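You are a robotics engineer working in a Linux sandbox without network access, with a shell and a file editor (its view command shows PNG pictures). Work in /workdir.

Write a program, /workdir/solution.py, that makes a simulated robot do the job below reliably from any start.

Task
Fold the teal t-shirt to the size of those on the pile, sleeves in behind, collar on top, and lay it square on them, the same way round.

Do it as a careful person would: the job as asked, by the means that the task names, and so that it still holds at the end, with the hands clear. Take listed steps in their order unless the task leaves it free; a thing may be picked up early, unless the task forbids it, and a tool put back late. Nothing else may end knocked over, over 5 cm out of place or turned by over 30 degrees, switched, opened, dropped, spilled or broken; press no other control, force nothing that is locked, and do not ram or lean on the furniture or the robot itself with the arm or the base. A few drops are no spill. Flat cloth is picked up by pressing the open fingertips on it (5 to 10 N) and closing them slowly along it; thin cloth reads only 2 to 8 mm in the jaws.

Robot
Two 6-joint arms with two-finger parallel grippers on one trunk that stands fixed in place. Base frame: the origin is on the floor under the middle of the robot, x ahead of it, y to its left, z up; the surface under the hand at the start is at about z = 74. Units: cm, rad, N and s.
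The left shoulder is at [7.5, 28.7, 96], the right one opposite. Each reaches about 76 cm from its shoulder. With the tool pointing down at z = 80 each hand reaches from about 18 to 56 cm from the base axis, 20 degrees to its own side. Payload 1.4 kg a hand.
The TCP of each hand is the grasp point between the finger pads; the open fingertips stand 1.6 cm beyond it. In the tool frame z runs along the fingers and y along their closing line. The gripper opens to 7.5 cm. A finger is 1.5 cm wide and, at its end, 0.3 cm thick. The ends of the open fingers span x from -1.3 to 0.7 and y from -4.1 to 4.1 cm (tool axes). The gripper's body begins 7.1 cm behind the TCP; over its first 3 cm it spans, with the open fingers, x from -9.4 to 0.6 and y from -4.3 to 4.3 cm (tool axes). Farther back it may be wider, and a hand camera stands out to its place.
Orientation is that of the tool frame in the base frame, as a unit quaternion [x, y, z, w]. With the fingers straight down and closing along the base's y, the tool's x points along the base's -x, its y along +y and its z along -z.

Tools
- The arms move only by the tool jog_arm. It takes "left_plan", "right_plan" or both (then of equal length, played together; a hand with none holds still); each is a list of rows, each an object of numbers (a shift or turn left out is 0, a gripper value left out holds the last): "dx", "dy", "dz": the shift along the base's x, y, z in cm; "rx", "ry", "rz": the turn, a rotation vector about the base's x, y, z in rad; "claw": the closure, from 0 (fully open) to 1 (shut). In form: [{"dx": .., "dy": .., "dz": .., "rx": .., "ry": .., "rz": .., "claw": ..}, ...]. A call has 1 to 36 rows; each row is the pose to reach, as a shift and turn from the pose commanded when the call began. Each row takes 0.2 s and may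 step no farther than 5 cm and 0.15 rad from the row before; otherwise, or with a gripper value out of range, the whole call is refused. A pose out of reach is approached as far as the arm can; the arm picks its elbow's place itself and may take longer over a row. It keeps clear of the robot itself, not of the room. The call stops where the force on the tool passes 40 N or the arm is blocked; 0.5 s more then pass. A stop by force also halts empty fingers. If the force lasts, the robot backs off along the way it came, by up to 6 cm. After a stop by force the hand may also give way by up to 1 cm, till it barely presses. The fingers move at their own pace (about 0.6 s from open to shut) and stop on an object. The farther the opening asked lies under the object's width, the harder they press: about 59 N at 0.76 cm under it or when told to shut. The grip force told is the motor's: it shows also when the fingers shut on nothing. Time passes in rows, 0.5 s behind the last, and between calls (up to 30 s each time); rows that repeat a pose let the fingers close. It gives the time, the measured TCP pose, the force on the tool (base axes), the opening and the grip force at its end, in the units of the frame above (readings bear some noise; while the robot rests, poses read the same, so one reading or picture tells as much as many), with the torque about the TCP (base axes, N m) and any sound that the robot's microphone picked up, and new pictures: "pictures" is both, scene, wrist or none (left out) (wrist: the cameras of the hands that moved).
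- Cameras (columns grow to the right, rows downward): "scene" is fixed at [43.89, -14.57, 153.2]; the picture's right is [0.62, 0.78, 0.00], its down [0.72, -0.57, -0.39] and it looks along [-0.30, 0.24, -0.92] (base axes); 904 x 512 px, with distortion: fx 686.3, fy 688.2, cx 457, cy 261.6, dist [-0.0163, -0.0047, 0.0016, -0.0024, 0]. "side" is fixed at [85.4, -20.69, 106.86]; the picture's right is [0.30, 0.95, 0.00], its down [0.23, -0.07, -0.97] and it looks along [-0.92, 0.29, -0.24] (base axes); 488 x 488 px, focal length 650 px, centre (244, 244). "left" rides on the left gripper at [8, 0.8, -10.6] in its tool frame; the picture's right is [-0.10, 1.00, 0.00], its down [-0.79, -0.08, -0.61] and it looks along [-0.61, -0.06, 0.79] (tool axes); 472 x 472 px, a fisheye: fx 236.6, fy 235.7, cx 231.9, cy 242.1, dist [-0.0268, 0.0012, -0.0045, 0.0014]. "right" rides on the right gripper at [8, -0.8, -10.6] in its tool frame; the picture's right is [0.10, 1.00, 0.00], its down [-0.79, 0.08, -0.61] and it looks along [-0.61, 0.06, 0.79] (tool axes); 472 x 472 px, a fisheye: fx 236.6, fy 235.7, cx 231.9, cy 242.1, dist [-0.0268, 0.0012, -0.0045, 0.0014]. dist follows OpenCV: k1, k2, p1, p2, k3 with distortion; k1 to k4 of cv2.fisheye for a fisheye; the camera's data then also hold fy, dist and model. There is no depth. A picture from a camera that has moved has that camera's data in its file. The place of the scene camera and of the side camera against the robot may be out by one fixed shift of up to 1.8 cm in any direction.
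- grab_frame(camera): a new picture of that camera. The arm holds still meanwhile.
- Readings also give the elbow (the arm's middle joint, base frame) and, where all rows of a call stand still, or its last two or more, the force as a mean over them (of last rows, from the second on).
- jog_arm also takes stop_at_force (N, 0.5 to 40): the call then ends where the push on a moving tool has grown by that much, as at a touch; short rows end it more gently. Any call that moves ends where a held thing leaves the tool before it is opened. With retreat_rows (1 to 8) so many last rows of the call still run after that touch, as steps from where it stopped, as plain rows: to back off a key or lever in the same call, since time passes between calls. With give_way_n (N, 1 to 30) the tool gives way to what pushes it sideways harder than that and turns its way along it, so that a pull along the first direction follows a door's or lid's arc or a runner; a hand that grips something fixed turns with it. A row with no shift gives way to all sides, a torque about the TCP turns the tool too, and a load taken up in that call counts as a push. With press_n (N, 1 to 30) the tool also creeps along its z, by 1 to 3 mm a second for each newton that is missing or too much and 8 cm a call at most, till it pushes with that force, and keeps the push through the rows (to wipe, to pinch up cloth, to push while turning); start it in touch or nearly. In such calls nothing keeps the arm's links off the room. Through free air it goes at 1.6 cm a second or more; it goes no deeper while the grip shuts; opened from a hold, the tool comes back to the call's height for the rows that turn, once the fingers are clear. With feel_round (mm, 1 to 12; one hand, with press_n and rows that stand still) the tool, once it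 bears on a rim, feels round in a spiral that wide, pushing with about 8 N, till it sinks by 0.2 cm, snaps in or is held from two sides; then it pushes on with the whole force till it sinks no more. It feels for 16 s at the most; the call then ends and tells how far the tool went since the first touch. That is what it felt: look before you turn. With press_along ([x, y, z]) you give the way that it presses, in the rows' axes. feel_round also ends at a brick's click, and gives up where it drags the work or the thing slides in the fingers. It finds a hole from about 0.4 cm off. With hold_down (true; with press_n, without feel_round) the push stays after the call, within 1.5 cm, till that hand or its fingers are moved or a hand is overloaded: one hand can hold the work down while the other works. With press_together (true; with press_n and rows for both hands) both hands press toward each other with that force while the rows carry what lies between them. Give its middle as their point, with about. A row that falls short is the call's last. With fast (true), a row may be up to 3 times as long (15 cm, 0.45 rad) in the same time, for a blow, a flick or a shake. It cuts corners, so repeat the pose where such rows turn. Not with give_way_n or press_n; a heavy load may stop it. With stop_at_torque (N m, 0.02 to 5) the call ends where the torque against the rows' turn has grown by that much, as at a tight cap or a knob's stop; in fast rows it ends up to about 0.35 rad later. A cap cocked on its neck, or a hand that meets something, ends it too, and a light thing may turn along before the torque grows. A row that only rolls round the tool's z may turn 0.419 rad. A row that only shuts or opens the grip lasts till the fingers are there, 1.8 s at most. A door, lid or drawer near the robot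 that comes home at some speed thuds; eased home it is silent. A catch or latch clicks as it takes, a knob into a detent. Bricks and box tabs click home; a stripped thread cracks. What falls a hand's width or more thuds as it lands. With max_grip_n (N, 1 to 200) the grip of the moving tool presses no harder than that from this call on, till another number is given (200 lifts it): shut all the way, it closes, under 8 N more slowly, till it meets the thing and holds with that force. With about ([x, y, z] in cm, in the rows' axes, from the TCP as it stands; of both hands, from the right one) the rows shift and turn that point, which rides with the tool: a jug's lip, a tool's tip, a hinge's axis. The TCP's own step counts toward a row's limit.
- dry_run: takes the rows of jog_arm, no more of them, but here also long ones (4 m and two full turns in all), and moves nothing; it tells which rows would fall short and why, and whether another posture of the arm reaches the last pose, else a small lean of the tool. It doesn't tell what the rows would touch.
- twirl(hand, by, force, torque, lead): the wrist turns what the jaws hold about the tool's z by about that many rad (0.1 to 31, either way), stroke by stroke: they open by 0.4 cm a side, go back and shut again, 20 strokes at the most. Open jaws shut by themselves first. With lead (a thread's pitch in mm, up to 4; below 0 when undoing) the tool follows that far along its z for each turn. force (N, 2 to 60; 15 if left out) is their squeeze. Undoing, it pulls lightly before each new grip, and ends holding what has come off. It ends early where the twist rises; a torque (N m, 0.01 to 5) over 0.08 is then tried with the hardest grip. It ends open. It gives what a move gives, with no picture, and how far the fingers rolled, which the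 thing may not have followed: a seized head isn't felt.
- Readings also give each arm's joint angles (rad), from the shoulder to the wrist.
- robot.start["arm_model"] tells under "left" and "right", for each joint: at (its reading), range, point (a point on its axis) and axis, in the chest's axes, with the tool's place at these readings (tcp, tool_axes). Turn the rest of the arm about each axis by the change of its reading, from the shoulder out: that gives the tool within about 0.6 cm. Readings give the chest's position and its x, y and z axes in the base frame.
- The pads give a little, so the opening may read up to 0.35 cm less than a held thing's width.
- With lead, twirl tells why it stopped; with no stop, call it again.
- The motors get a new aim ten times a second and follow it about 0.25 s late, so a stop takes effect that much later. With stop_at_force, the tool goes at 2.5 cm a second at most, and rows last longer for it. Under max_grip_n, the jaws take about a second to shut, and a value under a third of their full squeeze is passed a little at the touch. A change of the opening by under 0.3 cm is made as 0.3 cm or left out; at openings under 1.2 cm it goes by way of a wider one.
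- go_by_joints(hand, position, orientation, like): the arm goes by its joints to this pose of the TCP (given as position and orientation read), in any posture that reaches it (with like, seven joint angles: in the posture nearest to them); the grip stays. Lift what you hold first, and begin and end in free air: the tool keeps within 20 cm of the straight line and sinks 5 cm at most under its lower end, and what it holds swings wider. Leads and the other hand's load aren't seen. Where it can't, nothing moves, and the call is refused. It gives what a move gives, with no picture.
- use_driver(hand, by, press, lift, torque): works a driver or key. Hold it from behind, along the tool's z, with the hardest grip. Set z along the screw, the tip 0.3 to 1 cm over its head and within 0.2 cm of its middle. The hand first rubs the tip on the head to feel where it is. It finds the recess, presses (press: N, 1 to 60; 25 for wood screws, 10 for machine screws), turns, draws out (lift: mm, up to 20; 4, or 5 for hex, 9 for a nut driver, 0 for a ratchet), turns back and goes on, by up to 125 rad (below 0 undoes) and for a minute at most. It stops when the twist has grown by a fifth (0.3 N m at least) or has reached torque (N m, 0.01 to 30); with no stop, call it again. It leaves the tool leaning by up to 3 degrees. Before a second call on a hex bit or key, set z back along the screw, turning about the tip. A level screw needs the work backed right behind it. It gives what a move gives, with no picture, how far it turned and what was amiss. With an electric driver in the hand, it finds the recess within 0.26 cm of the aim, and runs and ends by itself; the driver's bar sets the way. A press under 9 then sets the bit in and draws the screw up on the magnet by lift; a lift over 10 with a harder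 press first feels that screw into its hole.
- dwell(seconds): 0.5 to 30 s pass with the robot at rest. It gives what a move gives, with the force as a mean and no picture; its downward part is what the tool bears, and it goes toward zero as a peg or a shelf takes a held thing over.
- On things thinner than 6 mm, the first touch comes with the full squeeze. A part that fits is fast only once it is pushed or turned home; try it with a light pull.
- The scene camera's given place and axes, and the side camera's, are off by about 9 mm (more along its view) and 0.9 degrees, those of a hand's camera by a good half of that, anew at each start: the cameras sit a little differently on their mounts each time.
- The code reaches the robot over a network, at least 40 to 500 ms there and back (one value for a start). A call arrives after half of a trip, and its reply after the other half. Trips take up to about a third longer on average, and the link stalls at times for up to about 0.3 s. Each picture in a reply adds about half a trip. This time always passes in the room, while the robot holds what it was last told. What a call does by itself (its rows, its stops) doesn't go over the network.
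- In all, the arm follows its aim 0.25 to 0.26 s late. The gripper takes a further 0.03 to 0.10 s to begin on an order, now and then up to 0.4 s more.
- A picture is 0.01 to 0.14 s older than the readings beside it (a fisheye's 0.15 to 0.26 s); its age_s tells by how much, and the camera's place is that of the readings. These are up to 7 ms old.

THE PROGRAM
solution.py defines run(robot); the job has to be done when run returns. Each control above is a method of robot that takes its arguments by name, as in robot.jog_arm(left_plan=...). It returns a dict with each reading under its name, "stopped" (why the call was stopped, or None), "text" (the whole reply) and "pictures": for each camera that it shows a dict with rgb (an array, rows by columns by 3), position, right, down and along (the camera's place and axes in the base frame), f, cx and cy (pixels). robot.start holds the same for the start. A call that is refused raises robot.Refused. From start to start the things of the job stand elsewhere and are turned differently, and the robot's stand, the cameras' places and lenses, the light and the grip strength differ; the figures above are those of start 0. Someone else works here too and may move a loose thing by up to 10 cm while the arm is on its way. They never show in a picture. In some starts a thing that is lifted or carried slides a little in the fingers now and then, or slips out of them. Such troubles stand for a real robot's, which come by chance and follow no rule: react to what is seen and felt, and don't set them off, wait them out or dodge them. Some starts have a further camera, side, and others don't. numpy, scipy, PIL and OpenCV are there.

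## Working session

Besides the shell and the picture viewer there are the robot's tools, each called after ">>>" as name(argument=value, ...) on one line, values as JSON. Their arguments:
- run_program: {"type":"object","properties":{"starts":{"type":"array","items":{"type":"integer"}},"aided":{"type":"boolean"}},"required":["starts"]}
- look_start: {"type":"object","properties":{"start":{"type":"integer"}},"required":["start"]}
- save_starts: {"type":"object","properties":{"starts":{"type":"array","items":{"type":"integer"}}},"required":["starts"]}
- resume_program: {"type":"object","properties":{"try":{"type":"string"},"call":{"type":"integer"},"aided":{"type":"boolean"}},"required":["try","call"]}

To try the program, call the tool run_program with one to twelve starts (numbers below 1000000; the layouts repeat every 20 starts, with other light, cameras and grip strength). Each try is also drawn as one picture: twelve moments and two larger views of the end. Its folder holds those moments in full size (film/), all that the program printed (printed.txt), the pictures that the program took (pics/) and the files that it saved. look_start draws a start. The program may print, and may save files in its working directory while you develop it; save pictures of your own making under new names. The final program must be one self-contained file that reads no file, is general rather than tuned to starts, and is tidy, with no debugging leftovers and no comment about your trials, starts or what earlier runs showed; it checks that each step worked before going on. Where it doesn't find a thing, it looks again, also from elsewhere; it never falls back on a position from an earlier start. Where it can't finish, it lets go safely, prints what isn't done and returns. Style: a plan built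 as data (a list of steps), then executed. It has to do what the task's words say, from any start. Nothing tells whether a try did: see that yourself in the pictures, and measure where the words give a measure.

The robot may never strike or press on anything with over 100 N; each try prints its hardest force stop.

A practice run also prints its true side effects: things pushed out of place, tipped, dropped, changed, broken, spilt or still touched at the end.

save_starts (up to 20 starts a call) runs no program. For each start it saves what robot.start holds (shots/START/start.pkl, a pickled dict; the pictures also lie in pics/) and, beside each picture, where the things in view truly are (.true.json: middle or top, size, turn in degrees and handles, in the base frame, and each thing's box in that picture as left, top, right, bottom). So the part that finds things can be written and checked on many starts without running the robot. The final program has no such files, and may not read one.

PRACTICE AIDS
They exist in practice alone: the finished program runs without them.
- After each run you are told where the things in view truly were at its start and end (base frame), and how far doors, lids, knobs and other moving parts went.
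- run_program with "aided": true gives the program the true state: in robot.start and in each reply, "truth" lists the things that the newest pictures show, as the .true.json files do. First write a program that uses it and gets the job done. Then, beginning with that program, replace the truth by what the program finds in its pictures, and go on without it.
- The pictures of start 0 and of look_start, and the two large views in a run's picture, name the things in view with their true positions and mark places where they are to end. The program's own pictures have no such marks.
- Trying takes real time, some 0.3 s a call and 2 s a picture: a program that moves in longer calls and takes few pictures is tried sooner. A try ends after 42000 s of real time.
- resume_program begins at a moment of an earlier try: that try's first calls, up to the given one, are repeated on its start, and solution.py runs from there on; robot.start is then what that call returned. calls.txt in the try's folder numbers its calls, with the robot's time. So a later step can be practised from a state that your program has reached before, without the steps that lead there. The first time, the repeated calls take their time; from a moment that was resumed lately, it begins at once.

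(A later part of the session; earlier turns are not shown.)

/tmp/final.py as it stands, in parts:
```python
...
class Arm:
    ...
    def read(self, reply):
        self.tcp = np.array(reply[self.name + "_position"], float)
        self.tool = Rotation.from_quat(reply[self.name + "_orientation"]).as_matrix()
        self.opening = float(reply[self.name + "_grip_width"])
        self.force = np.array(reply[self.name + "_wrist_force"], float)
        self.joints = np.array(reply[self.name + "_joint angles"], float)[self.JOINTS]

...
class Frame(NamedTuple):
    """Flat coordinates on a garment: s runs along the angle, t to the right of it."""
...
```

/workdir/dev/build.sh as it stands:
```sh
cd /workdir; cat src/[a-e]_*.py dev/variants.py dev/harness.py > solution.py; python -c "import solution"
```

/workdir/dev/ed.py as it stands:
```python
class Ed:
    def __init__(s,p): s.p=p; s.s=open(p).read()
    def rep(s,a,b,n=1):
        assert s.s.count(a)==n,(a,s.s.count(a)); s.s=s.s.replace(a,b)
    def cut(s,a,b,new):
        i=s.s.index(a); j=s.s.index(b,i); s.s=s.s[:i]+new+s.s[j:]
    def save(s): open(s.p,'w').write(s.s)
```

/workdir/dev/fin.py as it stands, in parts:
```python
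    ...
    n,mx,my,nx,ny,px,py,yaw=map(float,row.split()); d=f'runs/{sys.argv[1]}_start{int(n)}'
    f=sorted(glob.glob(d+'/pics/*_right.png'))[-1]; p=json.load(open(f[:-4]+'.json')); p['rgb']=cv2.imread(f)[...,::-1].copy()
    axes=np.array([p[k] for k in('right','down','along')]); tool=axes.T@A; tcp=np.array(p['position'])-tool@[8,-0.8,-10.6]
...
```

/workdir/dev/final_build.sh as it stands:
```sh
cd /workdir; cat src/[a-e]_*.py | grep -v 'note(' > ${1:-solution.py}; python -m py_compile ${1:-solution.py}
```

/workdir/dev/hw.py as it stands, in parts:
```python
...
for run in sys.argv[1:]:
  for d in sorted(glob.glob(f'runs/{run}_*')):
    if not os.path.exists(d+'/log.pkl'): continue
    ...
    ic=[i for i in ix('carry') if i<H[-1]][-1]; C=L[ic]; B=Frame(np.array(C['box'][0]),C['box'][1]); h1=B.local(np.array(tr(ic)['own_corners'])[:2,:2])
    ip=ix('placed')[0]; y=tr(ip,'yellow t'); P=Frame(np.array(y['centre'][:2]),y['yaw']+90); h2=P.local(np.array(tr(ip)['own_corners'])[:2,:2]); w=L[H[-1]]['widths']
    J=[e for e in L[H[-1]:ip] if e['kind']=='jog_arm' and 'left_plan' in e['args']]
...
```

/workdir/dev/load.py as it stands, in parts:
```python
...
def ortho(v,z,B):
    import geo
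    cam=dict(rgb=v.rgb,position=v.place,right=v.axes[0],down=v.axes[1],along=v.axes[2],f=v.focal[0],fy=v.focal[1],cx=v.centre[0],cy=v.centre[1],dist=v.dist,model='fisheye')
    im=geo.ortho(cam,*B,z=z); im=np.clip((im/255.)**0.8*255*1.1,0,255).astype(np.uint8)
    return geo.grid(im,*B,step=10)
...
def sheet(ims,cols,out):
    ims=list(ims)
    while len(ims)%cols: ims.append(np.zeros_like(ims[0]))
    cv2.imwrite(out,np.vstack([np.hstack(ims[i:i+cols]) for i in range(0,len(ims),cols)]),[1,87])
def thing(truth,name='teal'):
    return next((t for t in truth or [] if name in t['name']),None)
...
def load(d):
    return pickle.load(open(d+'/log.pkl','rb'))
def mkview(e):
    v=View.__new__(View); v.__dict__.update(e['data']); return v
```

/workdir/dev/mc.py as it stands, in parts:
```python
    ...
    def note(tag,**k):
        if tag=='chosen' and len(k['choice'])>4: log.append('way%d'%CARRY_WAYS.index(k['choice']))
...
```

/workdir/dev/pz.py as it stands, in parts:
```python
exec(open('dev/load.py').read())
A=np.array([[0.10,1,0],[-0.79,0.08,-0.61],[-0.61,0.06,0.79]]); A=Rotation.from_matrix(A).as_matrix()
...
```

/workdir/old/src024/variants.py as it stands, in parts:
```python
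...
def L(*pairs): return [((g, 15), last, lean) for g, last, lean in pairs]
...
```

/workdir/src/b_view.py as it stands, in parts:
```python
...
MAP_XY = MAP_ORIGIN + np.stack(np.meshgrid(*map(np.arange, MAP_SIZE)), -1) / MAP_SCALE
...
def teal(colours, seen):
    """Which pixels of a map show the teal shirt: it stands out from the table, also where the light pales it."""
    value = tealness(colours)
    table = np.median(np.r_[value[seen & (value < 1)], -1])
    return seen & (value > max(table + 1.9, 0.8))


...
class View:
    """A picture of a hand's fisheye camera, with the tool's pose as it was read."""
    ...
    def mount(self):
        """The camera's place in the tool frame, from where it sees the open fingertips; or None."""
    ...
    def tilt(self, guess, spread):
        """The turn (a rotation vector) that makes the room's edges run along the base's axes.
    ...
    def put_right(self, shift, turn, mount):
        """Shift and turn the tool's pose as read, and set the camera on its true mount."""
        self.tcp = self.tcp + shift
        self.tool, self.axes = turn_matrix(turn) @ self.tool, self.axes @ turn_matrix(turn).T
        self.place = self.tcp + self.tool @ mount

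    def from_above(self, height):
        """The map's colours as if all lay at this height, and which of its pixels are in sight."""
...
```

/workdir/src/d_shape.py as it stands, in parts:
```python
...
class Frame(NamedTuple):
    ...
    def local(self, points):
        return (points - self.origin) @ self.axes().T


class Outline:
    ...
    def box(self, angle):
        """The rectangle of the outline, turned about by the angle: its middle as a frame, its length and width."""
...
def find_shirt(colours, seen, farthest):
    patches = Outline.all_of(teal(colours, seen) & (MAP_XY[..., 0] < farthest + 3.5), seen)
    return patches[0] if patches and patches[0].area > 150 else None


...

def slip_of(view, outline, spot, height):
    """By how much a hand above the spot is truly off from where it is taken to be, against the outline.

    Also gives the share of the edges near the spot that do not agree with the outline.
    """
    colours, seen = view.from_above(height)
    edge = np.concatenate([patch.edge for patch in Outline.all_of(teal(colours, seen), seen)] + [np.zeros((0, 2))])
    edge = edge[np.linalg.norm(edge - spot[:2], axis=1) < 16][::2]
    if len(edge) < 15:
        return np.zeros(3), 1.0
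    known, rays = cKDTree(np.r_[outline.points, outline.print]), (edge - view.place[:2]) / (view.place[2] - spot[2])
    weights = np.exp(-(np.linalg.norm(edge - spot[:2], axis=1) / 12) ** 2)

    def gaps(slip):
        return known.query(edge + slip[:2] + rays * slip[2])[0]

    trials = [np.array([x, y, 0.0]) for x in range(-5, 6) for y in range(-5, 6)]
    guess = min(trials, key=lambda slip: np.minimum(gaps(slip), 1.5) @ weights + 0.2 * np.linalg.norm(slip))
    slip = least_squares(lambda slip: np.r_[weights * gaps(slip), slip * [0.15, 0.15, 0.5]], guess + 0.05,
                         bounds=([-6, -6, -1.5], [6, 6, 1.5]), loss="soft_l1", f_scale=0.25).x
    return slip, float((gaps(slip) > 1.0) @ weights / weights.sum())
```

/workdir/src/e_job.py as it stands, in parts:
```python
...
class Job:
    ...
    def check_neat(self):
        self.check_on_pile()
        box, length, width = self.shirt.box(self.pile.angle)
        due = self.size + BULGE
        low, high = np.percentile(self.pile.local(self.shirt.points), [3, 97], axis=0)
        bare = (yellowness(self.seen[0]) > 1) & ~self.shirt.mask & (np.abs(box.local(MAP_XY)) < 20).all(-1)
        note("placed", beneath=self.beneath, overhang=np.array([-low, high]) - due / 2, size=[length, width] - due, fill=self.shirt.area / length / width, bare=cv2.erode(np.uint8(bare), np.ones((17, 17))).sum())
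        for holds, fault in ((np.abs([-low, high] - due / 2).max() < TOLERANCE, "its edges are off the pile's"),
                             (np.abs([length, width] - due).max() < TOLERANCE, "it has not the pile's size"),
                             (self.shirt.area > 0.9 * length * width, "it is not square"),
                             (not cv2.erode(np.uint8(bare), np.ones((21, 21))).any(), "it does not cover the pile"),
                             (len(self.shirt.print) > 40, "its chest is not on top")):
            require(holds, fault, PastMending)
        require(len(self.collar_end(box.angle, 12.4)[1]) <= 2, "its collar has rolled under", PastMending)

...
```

View /workdir/view/g.jpg

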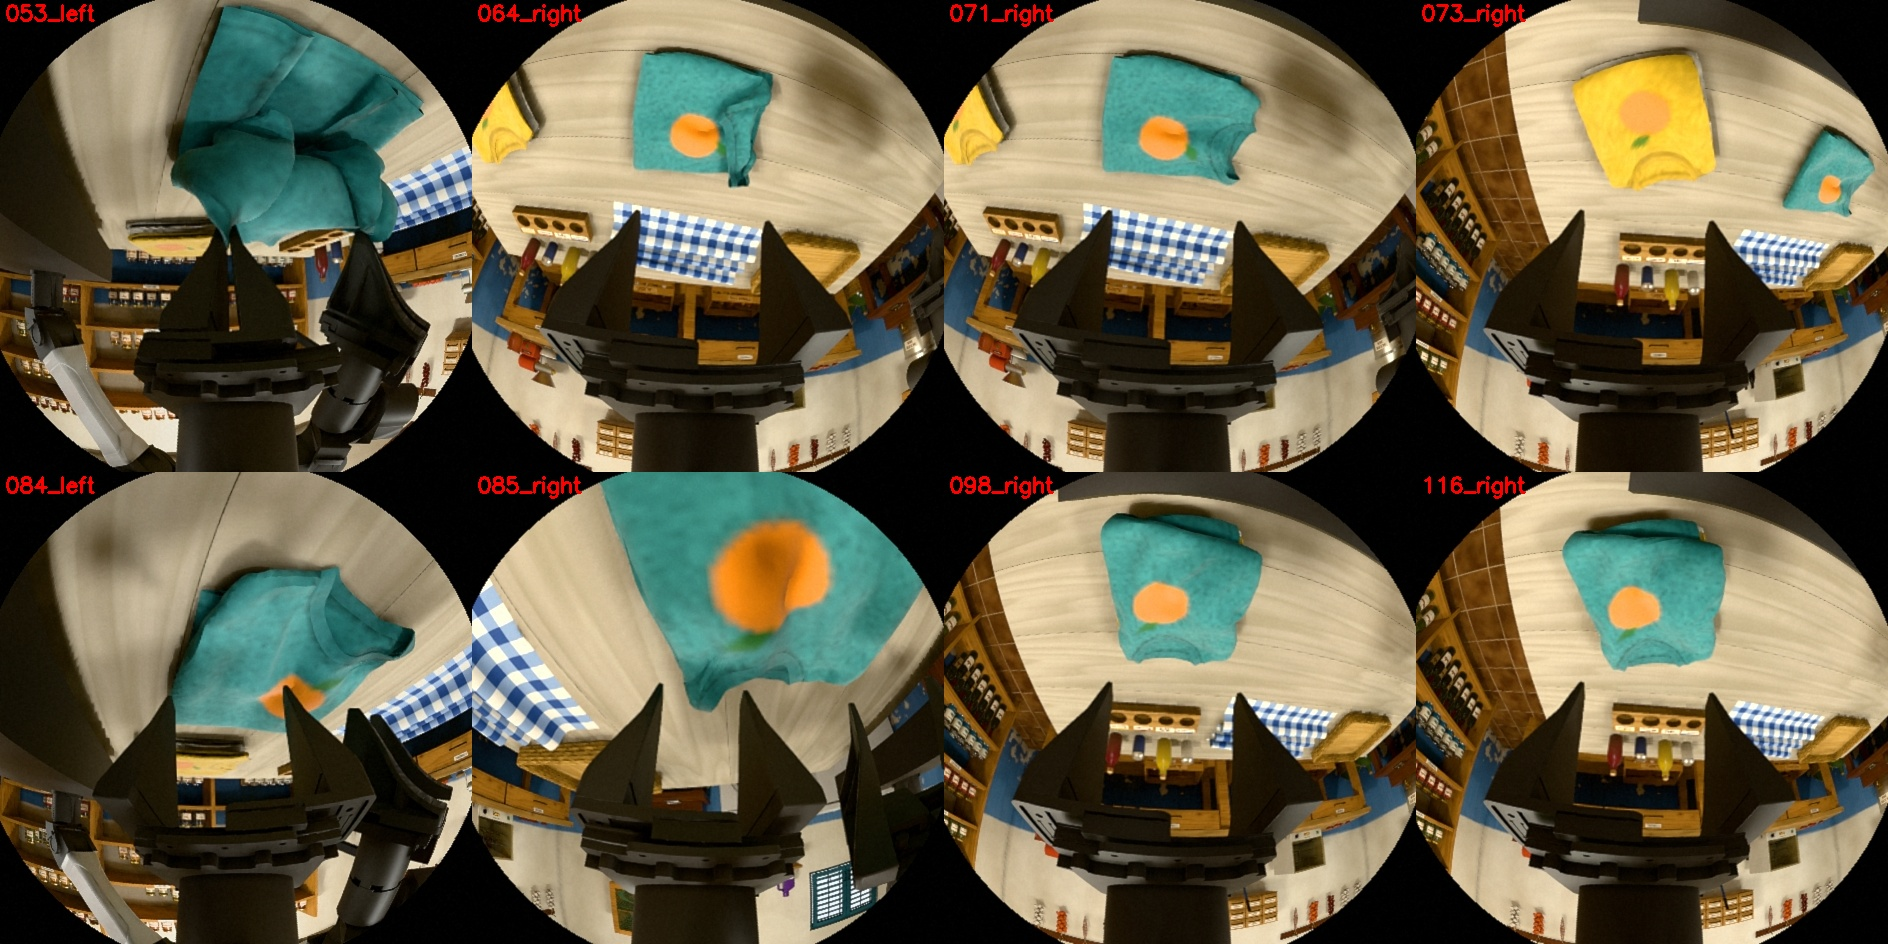

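```bash
cd /workdir && python - <<'E'
exec(open('dev/ed.py').read()); e=Ed('src/d_shape.py')
e.rep('''def slip_of(view''','''def roughness(colours, mask):
    """By how many percent folds shade the cloth within the mask, away from its edges."""
    weight = np.float32(cv2.erode(np.uint8(mask), np.ones((9, 9))))
    light = weight * np.log(colours[..., 1:].sum(-1) + 5.0)
    fine, coarse = (cv2.GaussianBlur(light, (0, 0), blur) / (cv2.GaussianBlur(weight, (0, 0), blur) + 1e-6)
                    for blur in (1.6, 9))
    return 100 * (fine - coarse)[weight > 0].std()


def slip_of(view''')
e.save()
E
sh dev/build.sh; cat dev/load.py | head -20; cat > dev/rg.py <<'E'
exec(open('dev/load.py').read())
A=np.array([[0.10,1,0],[-0.79,0.08,-0.61],[-0.61,0.06,0.79]]); A=Rotation.from_matrix(A).as_matrix()
def measure(v,angle):
    col,seen=v.from_above(79.5); o=find_shirt(col,seen,99); box,l,w=o.box(angle)
    chest=teal(col,seen)&o.mask&(box.local(MAP_XY)[...,0]<l/2-5.5)
    chest2=chest&(box.local(MAP_XY)[...,0]>-l/2+1.5)
    return roughness(col,chest),roughness(col,chest2)
R=[]
for run in ('047','048','049','057','058'):
  for d in sorted(glob.glob(f'runs/{run}_*')):
    try: L=load(d)
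    except Exception: continue
    ix=[i for i,e in enumerate(L) if e.get('tag')=='placed']
    if not ix: continue
    e=[e for e in L[:ix[-1]] if e['kind']=='view'][-1]
    y=next(thing(x['reply'].get('truth'),'yellow t') for x in L[:ix[-1]][::-1] if 'reply' in x and thing(x['reply'].get('truth'),'yellow t'))
    R.append((*measure(mkview(e),y['yaw']+90),d[5:]))
for run in ('050','059','058'):
  for row in open(f'runs/{run}.txt'):
    n,*_,yaw=map(float,row.split()); d=f'runs/{run}_start{int(n)}'
    for f in sorted(glob.glob(d+'/pics/*_right.png'))[-2:]:
        p=json.load(open(f[:-4]+'.json')); p['rgb']=cv2.imread(f)[...,::-1].copy()
        axes=np.array([p[k] for k in('right','down','along')]); tool=axes.T@A; tcp=np.array(p['position'])-tool@[8,-0.8,-10.6]
        v=View(p,tcp,tool,7.5); v.put_right(np.zeros(3),v.tilt(v.tilt(np.zeros(3),3.5)[0],0.5)[0],np.array([8,-0.8,-10.6]))
        R.append((*measure(v,yaw+90),f[5:]))
print(len(R),np.percentile([r[:2] for r in R],[5,50,90],axis=0).round(1).tolist())
for r in sorted(R,key=lambda r:-r[1])[:16]: print('%5.1f %5.1f %s'%r)
E
python dev/rg.py
```

```text
import sys,pickle,glob,time,os,json
sys.path.insert(0,'dev')
exec(''.join(open(f).read() for f in sorted(glob.glob('src/[a-e]_*.py'))))
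np.set_printoptions(precision=1,suppress=True,linewidth=200)
def ortho(v,z,B):
    import geo
    cam=dict(rgb=v.rgb,position=v.place,right=v.axes[0],down=v.axes[1],along=v.axes[2],f=v.focal[0],fy=v.focal[1],cx=v.centre[0],cy=v.centre[1],dist=v.dist,model='fisheye')
    im=geo.ortho(cam,*B,z=z); im=np.clip((im/255.)**0.8*255*1.1,0,255).astype(np.uint8)
    return geo.grid(im,*B,step=10)
def dot(im,B,p,c=(0,255,255),r=3): cv2.circle(im,(int((B[3]-p[1])*B[4]),int((B[1]-p[0])*B[4])),r,c,-1)
def line(im,B,P,c=(255,0,0),closed=True): cv2.polylines(im,[np.int32([[(B[3]-p[1])*B[4],(B[1]-p[0])*B[4]] for p in P])],closed,c,1)
def sheet(ims,cols,out):
    ims=list(ims)
    while len(ims)%cols: ims.append(np.zeros_like(ims[0]))
    cv2.imwrite(out,np.vstack([np.hstack(ims[i:i+cols]) for i in range(0,len(ims),cols)]),[1,87])
def thing(truth,name='teal'):
    return next((t for t in truth or [] if name in t['name']),None)
import solution as _S
def load(d):
    return pickle.load(open(d+'/log.pkl','rb'))
126 [[2.9, 2.5], [4.1, 3.5], [5.9, 5.7]]
 23.0  21.7 057_start9167
 19.7  18.9 048_start8745
 10.7  11.0 048_start8791
 10.1  10.8 048_start8816
 17.3   9.5 059_start102087/pics/116_right.png
  9.0   9.3 048_start8647
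  8.7   9.3 048_start8687
 10.1   9.3 048_start8667
 14.5   9.2 059_start102087/pics/110_right.png
  8.8   9.0 048_start8843
  8.0   8.4 048_start8871
  6.6   7.1 048_start8836
  5.9   6.1 048_start8763
  5.7   5.3 059_start102197/pics/102_right.png
  5.9   5.2 059_start102197/pics/095_right.png
  5.1   4.9 058_start9556/pics/110_right.png
```

```bash
cd /workdir && python - <<'E'
exec(open('dev/ed.py').read()); e=Ed('src/e_job.py')
e.rep('''        note("placed",''','''        chest = teal(*self.seen) & self.shirt.mask & (box.local(MAP_XY)[..., 0] < length / 2 - 5.5)
        note("placed",''')
e.rep('''                             (self.shirt.area > 0.9 * length * width, "it is not square"),
''','''                             (self.shirt.area > 0.9 * length * width, "it is not square"),
                             (roughness(self.seen[0], chest) < 8, "it is not smooth"),
''')
e.save()
E
sh dev/build.sh; python dev/fake.py 4 10 2>&1 | tail -4; sh dev/final_build.sh; awk 'length>120{print FILENAME": "FNR}' solution.py; grep -c "note(\|traceback\|truth\|open(" solution.py; diff old/final_059.py solution.py; cp solution.py old/final_060.py; cp -r src old/src060
```

```text
While trying to lay the shirt on the pile: the fingers took too little cloth.
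Not done: leave it smooth and square there (it has not the pile's size).
0, 0.01]}

0
603a604,612
> def roughness(colours, mask):
>     """By how many percent folds shade the cloth within the mask, away from its edges."""
>     weight = np.float32(cv2.erode(np.uint8(mask), np.ones((9, 9))))
>     light = weight * np.log(colours[..., 1:].sum(-1) + 5.0)
>     fine, coarse = (cv2.GaussianBlur(light, (0, 0), blur) / (cv2.GaussianBlur(weight, (0, 0), blur) + 1e-6)
>                     for blur in (1.6, 9))
>     return 100 * (fine - coarse)[weight > 0].std()
> 
> 
1160a1170
>         chest = teal(*self.seen) & self.shirt.mask & (box.local(MAP_XY)[..., 0] < length / 2 - 5.5)
1163a1174
>                              (roughness(self.seen[0], chest) < 8, "it is not smooth"),
```

>>> run_program(starts=[103003,103025,103047,103071,103092,103115,103136,103158,103179,103181,103208,103234], aided=false)

```text
start 103003: the program ran to its end; ended at 169 s after 87 calls; force stops 0; side effects: none; picture: runs/060_start103003/film.png
truly, at the start (base frame, cm): teal t-shirt middle [42.8, 2.5, 75.2], its own corners (two of the hem, then the upper outer ends) [[45.0, 20.9, 75.1], [41.5, 16.9, 74.2], [55.3, 11.0, 74.8], [47.0, -6.3, 74.6]], the middle of its top edge [49.2, -14.0, 74.2], 46% lying open; folded yellow t-shirt middle [48.0, -37.9, 77.1], turned -122.0 degrees; folded white t-shirt middle [47.8, -37.1, 75.0], turned -124.0 degrees
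truly, at the end (base frame, cm): teal t-shirt middle [46.2, -35.4, 79.5], its own corners (two of the hem, then the upper outer ends) [[54.3, -35.2, 78.3], [48.2, -42.8, 79.6], [48.8, -35.3, 78.7], [48.2, -34.3, 79.0]], the middle of its top edge [56.4, -42.2, 78.3], 32% lying open; folded yellow t-shirt middle [47.6, -35.2, 77.1], turned -124.0 degrees; folded white t-shirt middle [47.4, -34.3, 75.0], turned -125.0 degrees; wooden cruet stand middle [73.6, -34.0, 75.3], turned 90.0 degrees
The shirt lies folded on the pile.

start 103025: the program ran to its end; ended at 149 s after 71 calls; force stops 0; side effects: none; picture: runs/060_start103025/film.png
truly, at the start (base frame, cm): teal t-shirt middle [36.2, 10.5, 75.2], its own corners (two of the hem, then the upper outer ends) [[44.6, 27.1, 75.1], [39.9, 24.5, 74.2], [50.9, 14.2, 74.8], [37.2, 0.8, 74.6]], the middle of its top edge [36.6, -7.2, 74.2], 47% lying open; folded yellow t-shirt middle [36.0, -27.9, 77.1], turned -92.0 degrees; folded white t-shirt middle [35.9, -27.8, 75.0], turned -95.0 degrees
truly, at the end (base frame, cm): teal t-shirt middle [33.7, -27.2, 79.5], its own corners (two of the hem, then the upper outer ends) [[40.7, -24.2, 79.0], [40.4, -31.0, 79.1], [35.6, -23.7, 79.2], [35.1, -28.1, 79.4]], the middle of its top edge [45.4, -29.3, 78.3], 29% lying open; folded yellow t-shirt middle [36.0, -27.9, 77.1], turned -92.0 degrees; folded white t-shirt middle [35.9, -27.8, 75.0], turned -95.0 degrees
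The shirt lies folded on the pile.

start 103047: the program ran to its end; ended at 202 s after 107 calls; force stops 0; side effects: none; picture: runs/060_start103047/film.png
truly, at the start (base frame, cm): teal t-shirt middle [30.7, -2.2, 75.2], its own corners (two of the hem, then the upper outer ends) [[36.2, 15.5, 75.1], [32.0, 12.2, 74.2], [44.5, 3.9, 74.9], [33.3, -11.6, 74.6]], the middle of its top edge [34.0, -19.6, 74.2], 47% lying open; folded yellow t-shirt middle [32.5, -40.8, 77.1], turned -71.0 degrees; folded white t-shirt middle [32.3, -40.3, 75.0], turned -74.0 degrees; checked napkin middle [68.9, -0.5, 75.3], its own corners [[83.1, 14.2, 74.0], [57.3, 17.0, 74.0], [58.0, -17.0, 74.0], [74.2, -18.6, 74.0]], 65% lying open
truly, at the end (base frame, cm): teal t-shirt middle [29.7, -40.2, 79.5], its own corners (two of the hem, then the upper outer ends) [[35.2, -33.1, 79.8], [36.3, -41.2, 78.9], [32.9, -44.5, 79.9], [30.1, -35.0, 79.1]], the middle of its top edge [41.2, -38.1, 78.6], 29% lying open; folded yellow t-shirt middle [32.0, -40.2, 77.1], turned -72.0 degrees; folded white t-shirt middle [31.9, -39.9, 75.0], turned -75.0 degrees; bread basket middle [69.0, 34.0, 76.0], turned 90.0 degrees
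While trying to lay the shirt on the pile: the fingers took too little cloth.
The shirt lies folded on the pile.

start 103071: the program ran to its end; ended at 186 s after 91 calls; force stops 0; side effects: none; picture: runs/060_start103071/film.png
truly, at the start (base frame, cm): teal t-shirt middle [36.6, -11.9, 75.2], its own corners (two of the hem, then the upper outer ends) [[40.3, 6.3, 75.1], [36.5, 2.6, 74.2], [49.8, -4.5, 74.9], [40.1, -21.0, 74.6]], the middle of its top edge [41.6, -28.9, 74.2], 47% lying open; folded yellow t-shirt middle [50.4, -49.9, 77.1], turned -87.0 degrees; folded white t-shirt middle [50.5, -49.5, 75.0], turned -89.0 degrees
truly, at the end (base frame, cm): teal t-shirt middle [49.4, -49.4, 79.5], its own corners (two of the hem, then the upper outer ends) [[55.3, -44.0, 79.2], [54.6, -51.0, 79.1], [54.0, -45.7, 78.7], [50.5, -50.6, 79.3]], the middle of its top edge [61.3, -48.9, 78.3], 29% lying open; folded yellow t-shirt middle [50.5, -48.4, 77.1], turned -87.0 degrees; folded white t-shirt middle [50.7, -48.3, 75.0], turned -88.0 degrees
The shirt lies folded on the pile.

start 103092: the program ran to its end; ended at 183 s after 84 calls; force stops 0; side effects: none; picture: runs/060_start103092/film.png
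truly, at the start (base frame, cm): teal t-shirt middle [30.5, -2.2, 75.2], its own corners (two of the hem, then the upper outer ends) [[37.9, 14.8, 75.1], [33.4, 12.0, 74.2], [44.9, 2.4, 74.9], [32.0, -11.8, 74.6]], the middle of its top edge [31.9, -19.9, 74.2], 47% lying open; folded yellow t-shirt middle [38.1, -39.6, 77.1], turned -104.0 degrees; folded white t-shirt middle [38.0, -39.4, 75.0], turned -106.0 degrees; wooden cruet stand middle [68.6, -39.0, 75.3], turned 90.0 degrees
truly, at the end (base frame, cm): teal t-shirt middle [37.7, -38.4, 79.4], its own corners (two of the hem, then the upper outer ends) [[46.5, -35.4, 79.2], [41.1, -44.6, 78.9], [42.0, -37.2, 79.0], [38.8, -39.0, 79.7]], the middle of its top edge [48.8, -41.7, 78.3], 31% lying open; folded yellow t-shirt middle [38.4, -38.7, 77.1], turned -107.0 degrees; folded white t-shirt middle [38.1, -38.8, 75.0], turned -107.0 degrees
The shirt lies folded on the pile.

start 103115: the program ran to its end; ended at 165 s after 78 calls; force stops 0; side effects: none; picture: runs/060_start103115/film.png
truly, at the start (base frame, cm): teal t-shirt middle [37.8, 2.6, 75.2], its own corners (two of the hem, then the upper outer ends) [[47.2, 18.6, 75.1], [42.4, 16.4, 74.2], [52.7, 5.3, 74.9], [38.1, -7.2, 74.6]], the middle of its top edge [37.0, -15.1, 74.2], 47% lying open; folded yellow t-shirt middle [40.2, -36.1, 77.1], turned -91.0 degrees; folded white t-shirt middle [40.0, -36.0, 75.0], turned -94.0 degrees
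truly, at the end (base frame, cm): teal t-shirt middle [38.9, -35.2, 79.4], its own corners (two of the hem, then the upper outer ends) [[45.3, -30.8, 79.0], [45.0, -38.3, 79.1], [43.7, -30.9, 79.3], [39.8, -37.0, 80.0]], the middle of its top edge [50.6, -38.0, 78.3], 29% lying open; folded yellow t-shirt middle [40.3, -35.6, 77.1], turned -94.0 degrees; folded white t-shirt middle [40.2, -36.0, 75.0], turned -96.0 degrees
The shirt lies folded on the pile.

start 103136: the program ran to its end; ended at 157 s after 80 calls; force stops 0; side effects: none; picture: runs/060_start103136/film.png
truly, at the start (base frame, cm): teal t-shirt middle [31.4, 3.2, 75.2], its own corners (two of the hem, then the upper outer ends) [[38.2, 20.4, 75.1], [33.8, 17.5, 74.2], [45.7, 8.2, 74.8], [33.2, -6.4, 74.6]], the middle of its top edge [33.4, -14.4, 74.2], 47% lying open; folded yellow t-shirt middle [38.2, -41.2, 77.1], turned -76.0 degrees; folded white t-shirt middle [38.0, -40.3, 75.0], turned -78.0 degrees; checked napkin middle [68.9, -0.5, 75.3], its own corners [[83.1, 14.2, 74.0], [57.3, 17.0, 74.0], [58.0, -17.0, 74.0], [74.2, -18.6, 74.0]], 65% lying open; wooden cruet stand middle [63.6, -34.0, 75.3], turned 90.0 degrees
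truly, at the end (base frame, cm): teal t-shirt middle [35.7, -39.9, 79.2], its own corners (two of the hem, then the upper outer ends) [[42.0, -35.9, 79.2], [42.6, -46.5, 79.2], [38.3, -38.5, 79.0], [36.6, -38.5, 80.4]], the middle of its top edge [48.3, -38.6, 78.3], 32% lying open; folded yellow t-shirt middle [37.6, -41.0, 77.1], turned -80.0 degrees; folded white t-shirt middle [37.5, -39.9, 75.0], turned -80.0 degrees; bread basket middle [69.0, 34.0, 76.0], turned 90.0 degrees; wooden cruet stand middle [63.6, -34.0, 75.3], turned 90.0 degrees
The shirt lies folded on the pile.

start 103158: the program ran to its end; ended at 199 s after 83 calls; force stops 0; side effects: none; picture: runs/060_start103158/film.png
truly, at the start (base frame, cm): teal t-shirt middle [46.9, 3.5, 75.2], its own corners (two of the hem, then the upper outer ends) [[50.9, 21.6, 75.1], [47.0, 18.0, 74.2], [60.2, 10.7, 74.8], [50.2, -5.7, 74.6]], the middle of its top edge [51.6, -13.6, 74.2], 47% lying open; folded yellow t-shirt middle [41.9, -34.5, 77.1], turned -84.0 degrees; folded white t-shirt middle [41.9, -33.8, 75.0], turned -86.0 degrees
truly, at the end (base frame, cm): teal t-shirt middle [40.1, -34.4, 79.5], its own corners (two of the hem, then the upper outer ends) [[44.7, -29.1, 79.3], [45.4, -37.3, 79.0], [45.3, -30.4, 78.5], [42.4, -35.6, 79.8]], the middle of its top edge [52.2, -33.2, 78.3], 30% lying open; folded yellow t-shirt middle [41.8, -33.8, 77.1], turned -86.0 degrees; folded white t-shirt middle [42.0, -33.6, 75.0], turned -87.0 degrees
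The shirt lies folded on the pile.

start 103179: the program ran to its end; ended at 210 s after 95 calls; force stops 0; side effects: none; picture: runs/060_start103179/film.png
truly, at the start (base frame, cm): teal t-shirt middle [36.5, 5.4, 75.2], its own corners (two of the hem, then the upper outer ends) [[45.9, 21.4, 75.1], [41.1, 19.2, 74.2], [51.4, 8.2, 74.8], [36.9, -4.4, 74.6]], the middle of its top edge [35.7, -12.3, 74.2], 47% lying open; folded yellow t-shirt middle [40.2, -39.7, 77.1], turned -112.0 degrees; folded white t-shirt middle [40.0, -38.9, 75.0], turned -114.0 degrees
truly, at the end (base frame, cm): teal t-shirt middle [38.9, -38.6, 79.3], its own corners (two of the hem, then the upper outer ends) [[47.8, -36.9, 79.0], [44.2, -43.8, 79.0], [43.9, -37.4, 78.7], [40.3, -39.7, 79.1]], the middle of its top edge [48.8, -44.7, 78.4], 31% lying open; folded yellow t-shirt middle [40.0, -38.6, 77.1], turned -114.0 degrees; folded white t-shirt middle [39.6, -38.1, 75.0], turned -116.0 degrees; wooden cruet stand middle [68.6, -34.0, 75.3], turned 90.0 degrees
The shirt lies folded on the pile.

start 103181: the program ran to its end; ended at 200 s after 83 calls; force stops 0; side effects: none; picture: runs/060_start103181/film.png
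truly, at the start (base frame, cm): teal t-shirt middle [35.4, 1.2, 75.2], its own corners (two of the hem, then the upper outer ends) [[38.2, 19.5, 75.1], [34.6, 15.7, 74.2], [48.2, 9.2, 74.9], [39.3, -7.7, 74.6]], the middle of its top edge [41.2, -15.5, 74.2], 47% lying open; folded yellow t-shirt middle [37.7, -45.8, 77.1], turned -79.0 degrees; folded white t-shirt middle [37.7, -44.8, 75.0], turned -81.0 degrees
truly, at the end (base frame, cm): teal t-shirt middle [37.0, -45.6, 79.4], its own corners (two of the hem, then the upper outer ends) [[42.3, -39.5, 79.2], [42.9, -48.9, 79.0], [42.3, -42.2, 78.8], [39.0, -45.6, 79.6]], the middle of its top edge [49.2, -44.6, 78.3], 32% lying open; folded yellow t-shirt middle [37.9, -44.9, 77.1], turned -82.0 degrees; folded white t-shirt middle [37.9, -44.4, 75.0], turned -83.0 degrees
The shirt lies folded on the pile.

start 103208: the program ran to its end; ended at 166 s after 83 calls; force stops 0; side effects: none; picture: runs/060_start103208/film.png
truly, at the start (base frame, cm): teal t-shirt middle [42.7, -8.5, 75.2], its own corners (two of the hem, then the upper outer ends) [[49.6, 8.7, 75.1], [45.2, 5.8, 74.2], [57.0, -3.5, 74.8], [44.5, -18.1, 74.6]], the middle of its top edge [44.6, -26.1, 74.2], 47% lying open; folded yellow t-shirt middle [38.4, -49.8, 77.1], turned -105.0 degrees; folded white t-shirt middle [38.2, -49.6, 75.0], turned -107.0 degrees
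truly, at the end (base frame, cm): teal t-shirt middle [37.9, -48.7, 79.5], its own corners (two of the hem, then the upper outer ends) [[45.7, -46.2, 78.9], [43.0, -54.4, 79.0], [40.9, -47.7, 79.6], [39.0, -45.6, 79.8]], the middle of its top edge [49.5, -50.0, 78.3], 30% lying open; folded yellow t-shirt middle [39.1, -48.7, 77.1], turned -103.0 degrees; folded white t-shirt middle [39.0, -49.1, 75.0], turned -103.0 degrees
The shirt lies folded on the pile.

start 103234: the program ran to its end; ended at 179 s after 90 calls; force stops 0; side effects: none; picture: runs/060_start103234/film.png
truly, at the start (base frame, cm): teal t-shirt middle [31.9, 2.0, 75.2], its own corners (two of the hem, then the upper outer ends) [[37.0, 19.8, 75.1], [33.0, 16.5, 74.2], [45.6, 8.4, 74.8], [34.7, -7.4, 74.6]], the middle of its top edge [35.5, -15.3, 74.2], 47% lying open; folded yellow t-shirt middle [42.6, -34.1, 77.1], turned -68.0 degrees; folded white t-shirt middle [42.4, -33.8, 75.0], turned -71.0 degrees
truly, at the end (base frame, cm): teal t-shirt middle [41.7, -33.6, 79.4], its own corners (two of the hem, then the upper outer ends) [[46.5, -26.2, 79.1], [48.3, -34.9, 79.0], [45.4, -31.4, 78.6], [44.7, -34.0, 80.1]], the middle of its top edge [52.7, -29.7, 78.6], 30% lying open; folded yellow t-shirt middle [42.3, -33.1, 77.1], turned -72.0 degrees; folded white t-shirt middle [42.3, -33.1, 75.0], turned -72.0 degrees; wooden cruet stand middle [68.6, -29.0, 75.3], turned 90.0 degrees
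The shirt lies folded on the pile.
```

```bash
cd /workdir && cmp solution.py old/final_060.py && cat > runs/060.txt <<'E'
103003 46.2 -35.4 56.4 -42.2 47.6 -35.2 -124
103025 33.7 -27.2 45.4 -29.3 36.0 -27.9 -92
103047 29.7 -40.2 41.2 -38.1 32.0 -40.2 -72
103071 49.4 -49.4 61.3 -48.9 50.5 -48.4 -87
103092 37.7 -38.4 48.8 -41.7 38.4 -38.7 -107
103115 38.9 -35.2 50.6 -38.0 40.3 -35.6 -94
103136 35.7 -39.9 48.3 -38.6 37.6 -41.0 -80
103158 40.1 -34.4 52.2 -33.2 41.8 -33.8 -86
103179 38.9 -38.6 48.8 -44.7 40.0 -38.6 -114
103181 37.0 -45.6 49.2 -44.6 37.9 -44.9 -82
103208 37.9 -48.7 49.5 -50.0 39.1 -48.7 -103
103234 41.7 -33.6 52.7 -29.7 42.3 -33.1 -72
E
python dev/fin.py 060 < runs/060.txt
```

```text
start   length width fill rough turn | middle s,t | neck s,t | edges back,front,left,right
103003   22.6  21.1  0.95  2.5    2 | [-1.   0.9] [-0.2  0.9] [ 0.7 -0.9  0.6  2.1]
103025   21.5  19.4  0.93  3.3   -1 | [-2.3 -0.6] [-2.   1.1] [ 1.3 -2.5  1.  -0.3]
103047   21.2  19.4  0.94  4.9    1 | [-2.2 -0.7] [-2.1  0.8] [ 0.9 -2.4  1.3 -0.6]
103071   21.1  18.9  0.71  2.3    5 | [-1.2  0.9] [-0.7  1.1] [-0.4 -1.4 -0.9  1.6]
103092   21.6  21.0  0.93  2.7    1 | [-0.8 -0.1] [-0.6 -0.2] [-0.2 -0.8  1.5  0.8]
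103115   21.7  19.7  0.94  3.2   -1 | [-1.4 -0.3] [-1.   1.7] [ 0.4 -1.4  1.2 -0.2]
103136   22.8  20.0  0.95  3.6    1 | [-1.7 -1.4] [-0.5 -0.5] [ 1.3 -1.2  2.2 -0.7]
103158   22.4  19.6  0.94  4.9    1 | [-1.7  0.5] [-1.   0.1] [ 1.3 -1.6  0.1  0.9]
103179   21.8  20.8  0.94  2.6   -2 | [-1.   0.4] [-0.9  2. ] [ 0.2 -0.9  0.9  1.4]
103181   22.2  20.4  0.96  3.5    1 | [-1.   0.6] [-0.2  1.3] [ 0.5 -1.   0.3  1.4]
103208   21.4  20.1  0.95  2.9    6 | [-1.2  0.3] [-1.  -1.1] [ 0.1 -1.2  0.5  1.4]
103234   22.4  20.3  0.96  3.3    2 | [-0.7  0.3] [-0.5 -0. ] [ 0.3 -0.6  0.7  1.2]
```

View /workdir/view/g.jpg

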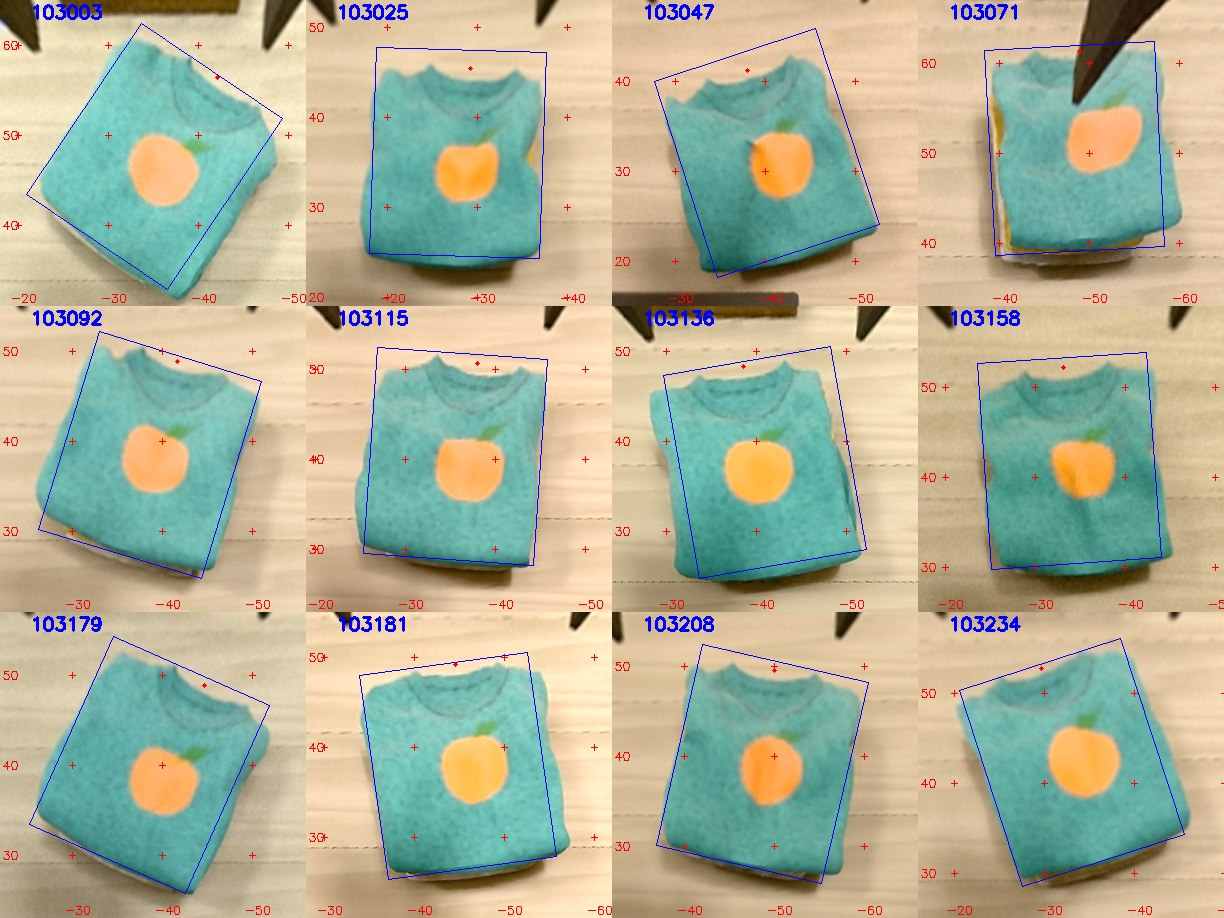

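```bash
cd /workdir && cat > dev/pz.py <<'E'
exec(open('dev/load.py').read())
A=np.array([[0.10,1,0],[-0.79,0.08,-0.61],[-0.61,0.06,0.79]]); A=Rotation.from_matrix(A).as_matrix()
ims=[]
for row in open('runs/060.txt'):
    n,mx,my,nx,ny,px,py,yaw=map(float,row.split()); d=f'runs/060_start{int(n)}'; F=Frame(np.array([px,py]),yaw+90)
    fs=sorted(glob.glob(d+'/pics/*_right.png'))
    for f in (fs[-5:] if n==103071 else fs[-1:]):
        p=json.load(open(f[:-4]+'.json')); p['rgb']=cv2.imread(f)[...,::-1].copy()
        axes=np.array([p[k] for k in('right','down','along')]); tool=axes.T@A; tcp=np.array(p['position'])-tool@[8,-0.8,-10.6]
        v=View(p,tcp,tool,7.5); m=v.mount(); v.put_right(np.zeros(3),v.tilt(v.tilt(np.zeros(3),3.5)[0],0.5)[0],np.array([8,-0.8,-10.6]) if m is None else m)
        o=find_shirt(*v.from_above(79.5),99); box,l,w=o.box(F.angle); loc=box.local(o.points)
        print(int(n),f[-13:-4],'hidden %.2f l %.1f w %.1f | farthest out of its own rectangle %.1f | true middle t %.1f + half width - pile half = %.1f'%(o.hidden,l,w,(np.abs(loc)-[l/2,w/2]).max(),F.local(np.array([mx,my]))[1],abs(F.local(np.array([mx,my]))[1])+w/2-9.45))
        if n in (103071,): ims.append(cv2.imread(f))
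for n in (103003,103136,103025):
    ims.append(cv2.imread(sorted(glob.glob(f'runs/060_start{n}/pics/*_right.png'))[-1]))
sheet([im[:330,40:430] for im in ims],4,'view/g.jpg')
E
python dev/pz.py
```

```text
103003 109_right hidden 0.00 l 22.6 w 21.0 | farthest out of its own rectangle 0.7 | true middle t 0.9 + half width - pile half = 2.0
103025 092_right hidden 0.00 l 21.4 w 19.5 | farthest out of its own rectangle 0.5 | true middle t -0.6 + half width - pile half = 0.9
103047 133_right hidden 0.00 l 21.1 w 19.5 | farthest out of its own rectangle 0.5 | true middle t -0.7 + half width - pile half = 1.0
103071 097_right hidden 0.00 l 21.6 w 19.2 | farthest out of its own rectangle 0.5 | true middle t 0.9 + half width - pile half = 1.1
103071 103_right hidden 0.06 l 21.4 w 19.2 | farthest out of its own rectangle 0.3 | true middle t 0.9 + half width - pile half = 1.1
103071 105_right hidden 0.13 l 20.9 w 19.0 | farthest out of its own rectangle 0.6 | true middle t 0.9 + half width - pile half = 1.0
103071 111_right hidden 0.06 l 21.4 w 19.2 | farthest out of its own rectangle 0.4 | true middle t 0.9 + half width - pile half = 1.1
103071 114_right hidden 0.17 l 21.3 w 19.0 | farthest out of its own rectangle 0.7 | true middle t 0.9 + half width - pile half = 1.0
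103092 109_right hidden 0.00 l 21.6 w 21.1 | farthest out of its own rectangle 0.5 | true middle t -0.1 + half width - pile half = 1.2
103115 100_right hidden 0.00 l 21.7 w 19.7 | farthest out of its own rectangle 0.7 | true middle t -0.3 + half width - pile half = 0.7
103136 102_right hidden 0.00 l 22.8 w 20.0 | farthest out of its own rectangle 0.6 | true middle t -1.4 + half width - pile half = 2.0
103158 108_right hidden 0.00 l 22.3 w 19.6 | farthest out of its own rectangle 0.7 | true middle t 0.5 + half width - pile half = 0.8
103179 121_right hidden 0.00 l 21.7 w 20.9 | farthest out of its own rectangle 0.6 | true middle t 0.4 + half width - pile half = 1.4
103181 108_right hidden 0.00 l 22.3 w 20.3 | farthest out of its own rectangle 0.5 | true middle t 0.6 + half width - pile half = 1.3
103208 105_right hidden 0.00 l 21.4 w 20.1 | farthest out of its own rectangle 0.5 | true middle t 0.3 + half width - pile half = 0.9
103234 114_right hidden 0.00 l 22.4 w 20.3 | farthest out of its own rectangle 0.6 | true middle t 0.3 + half width - pile half = 1.0
```

View /workdir/view/g.jpg

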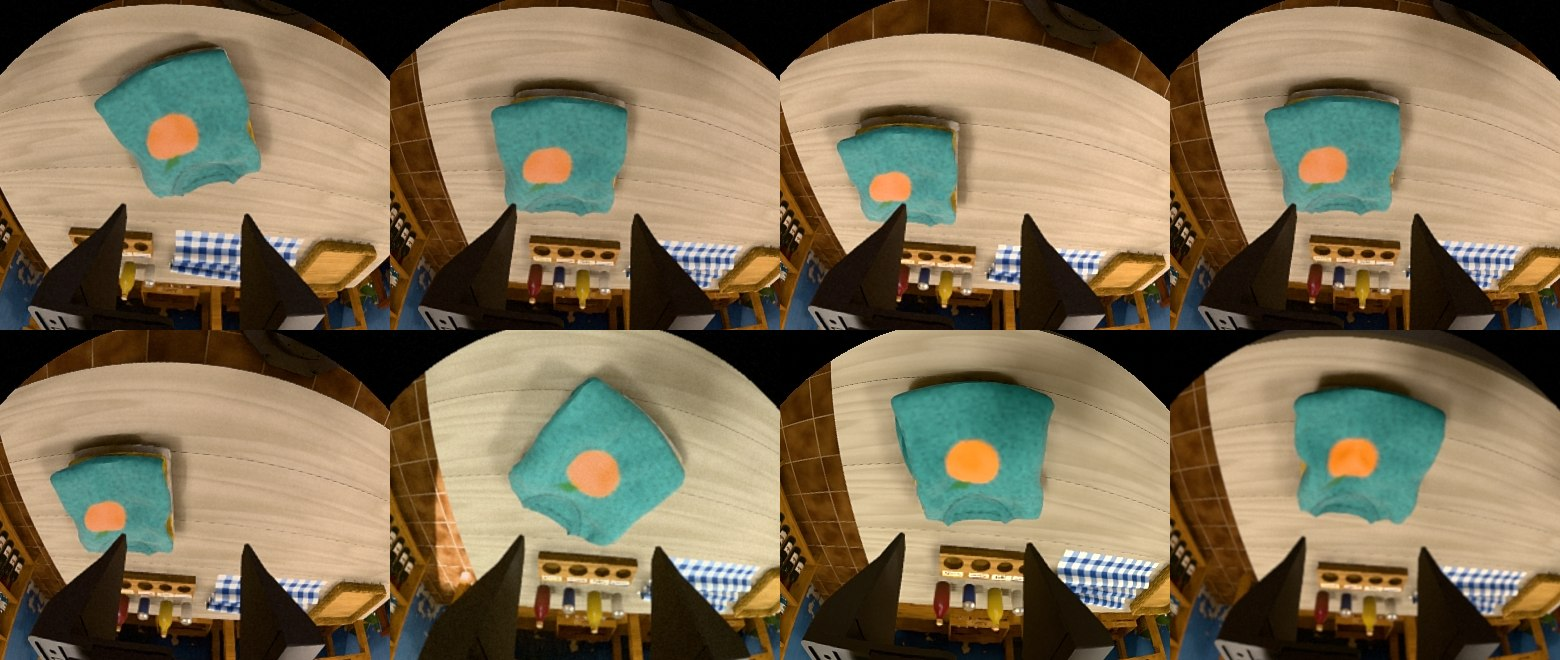

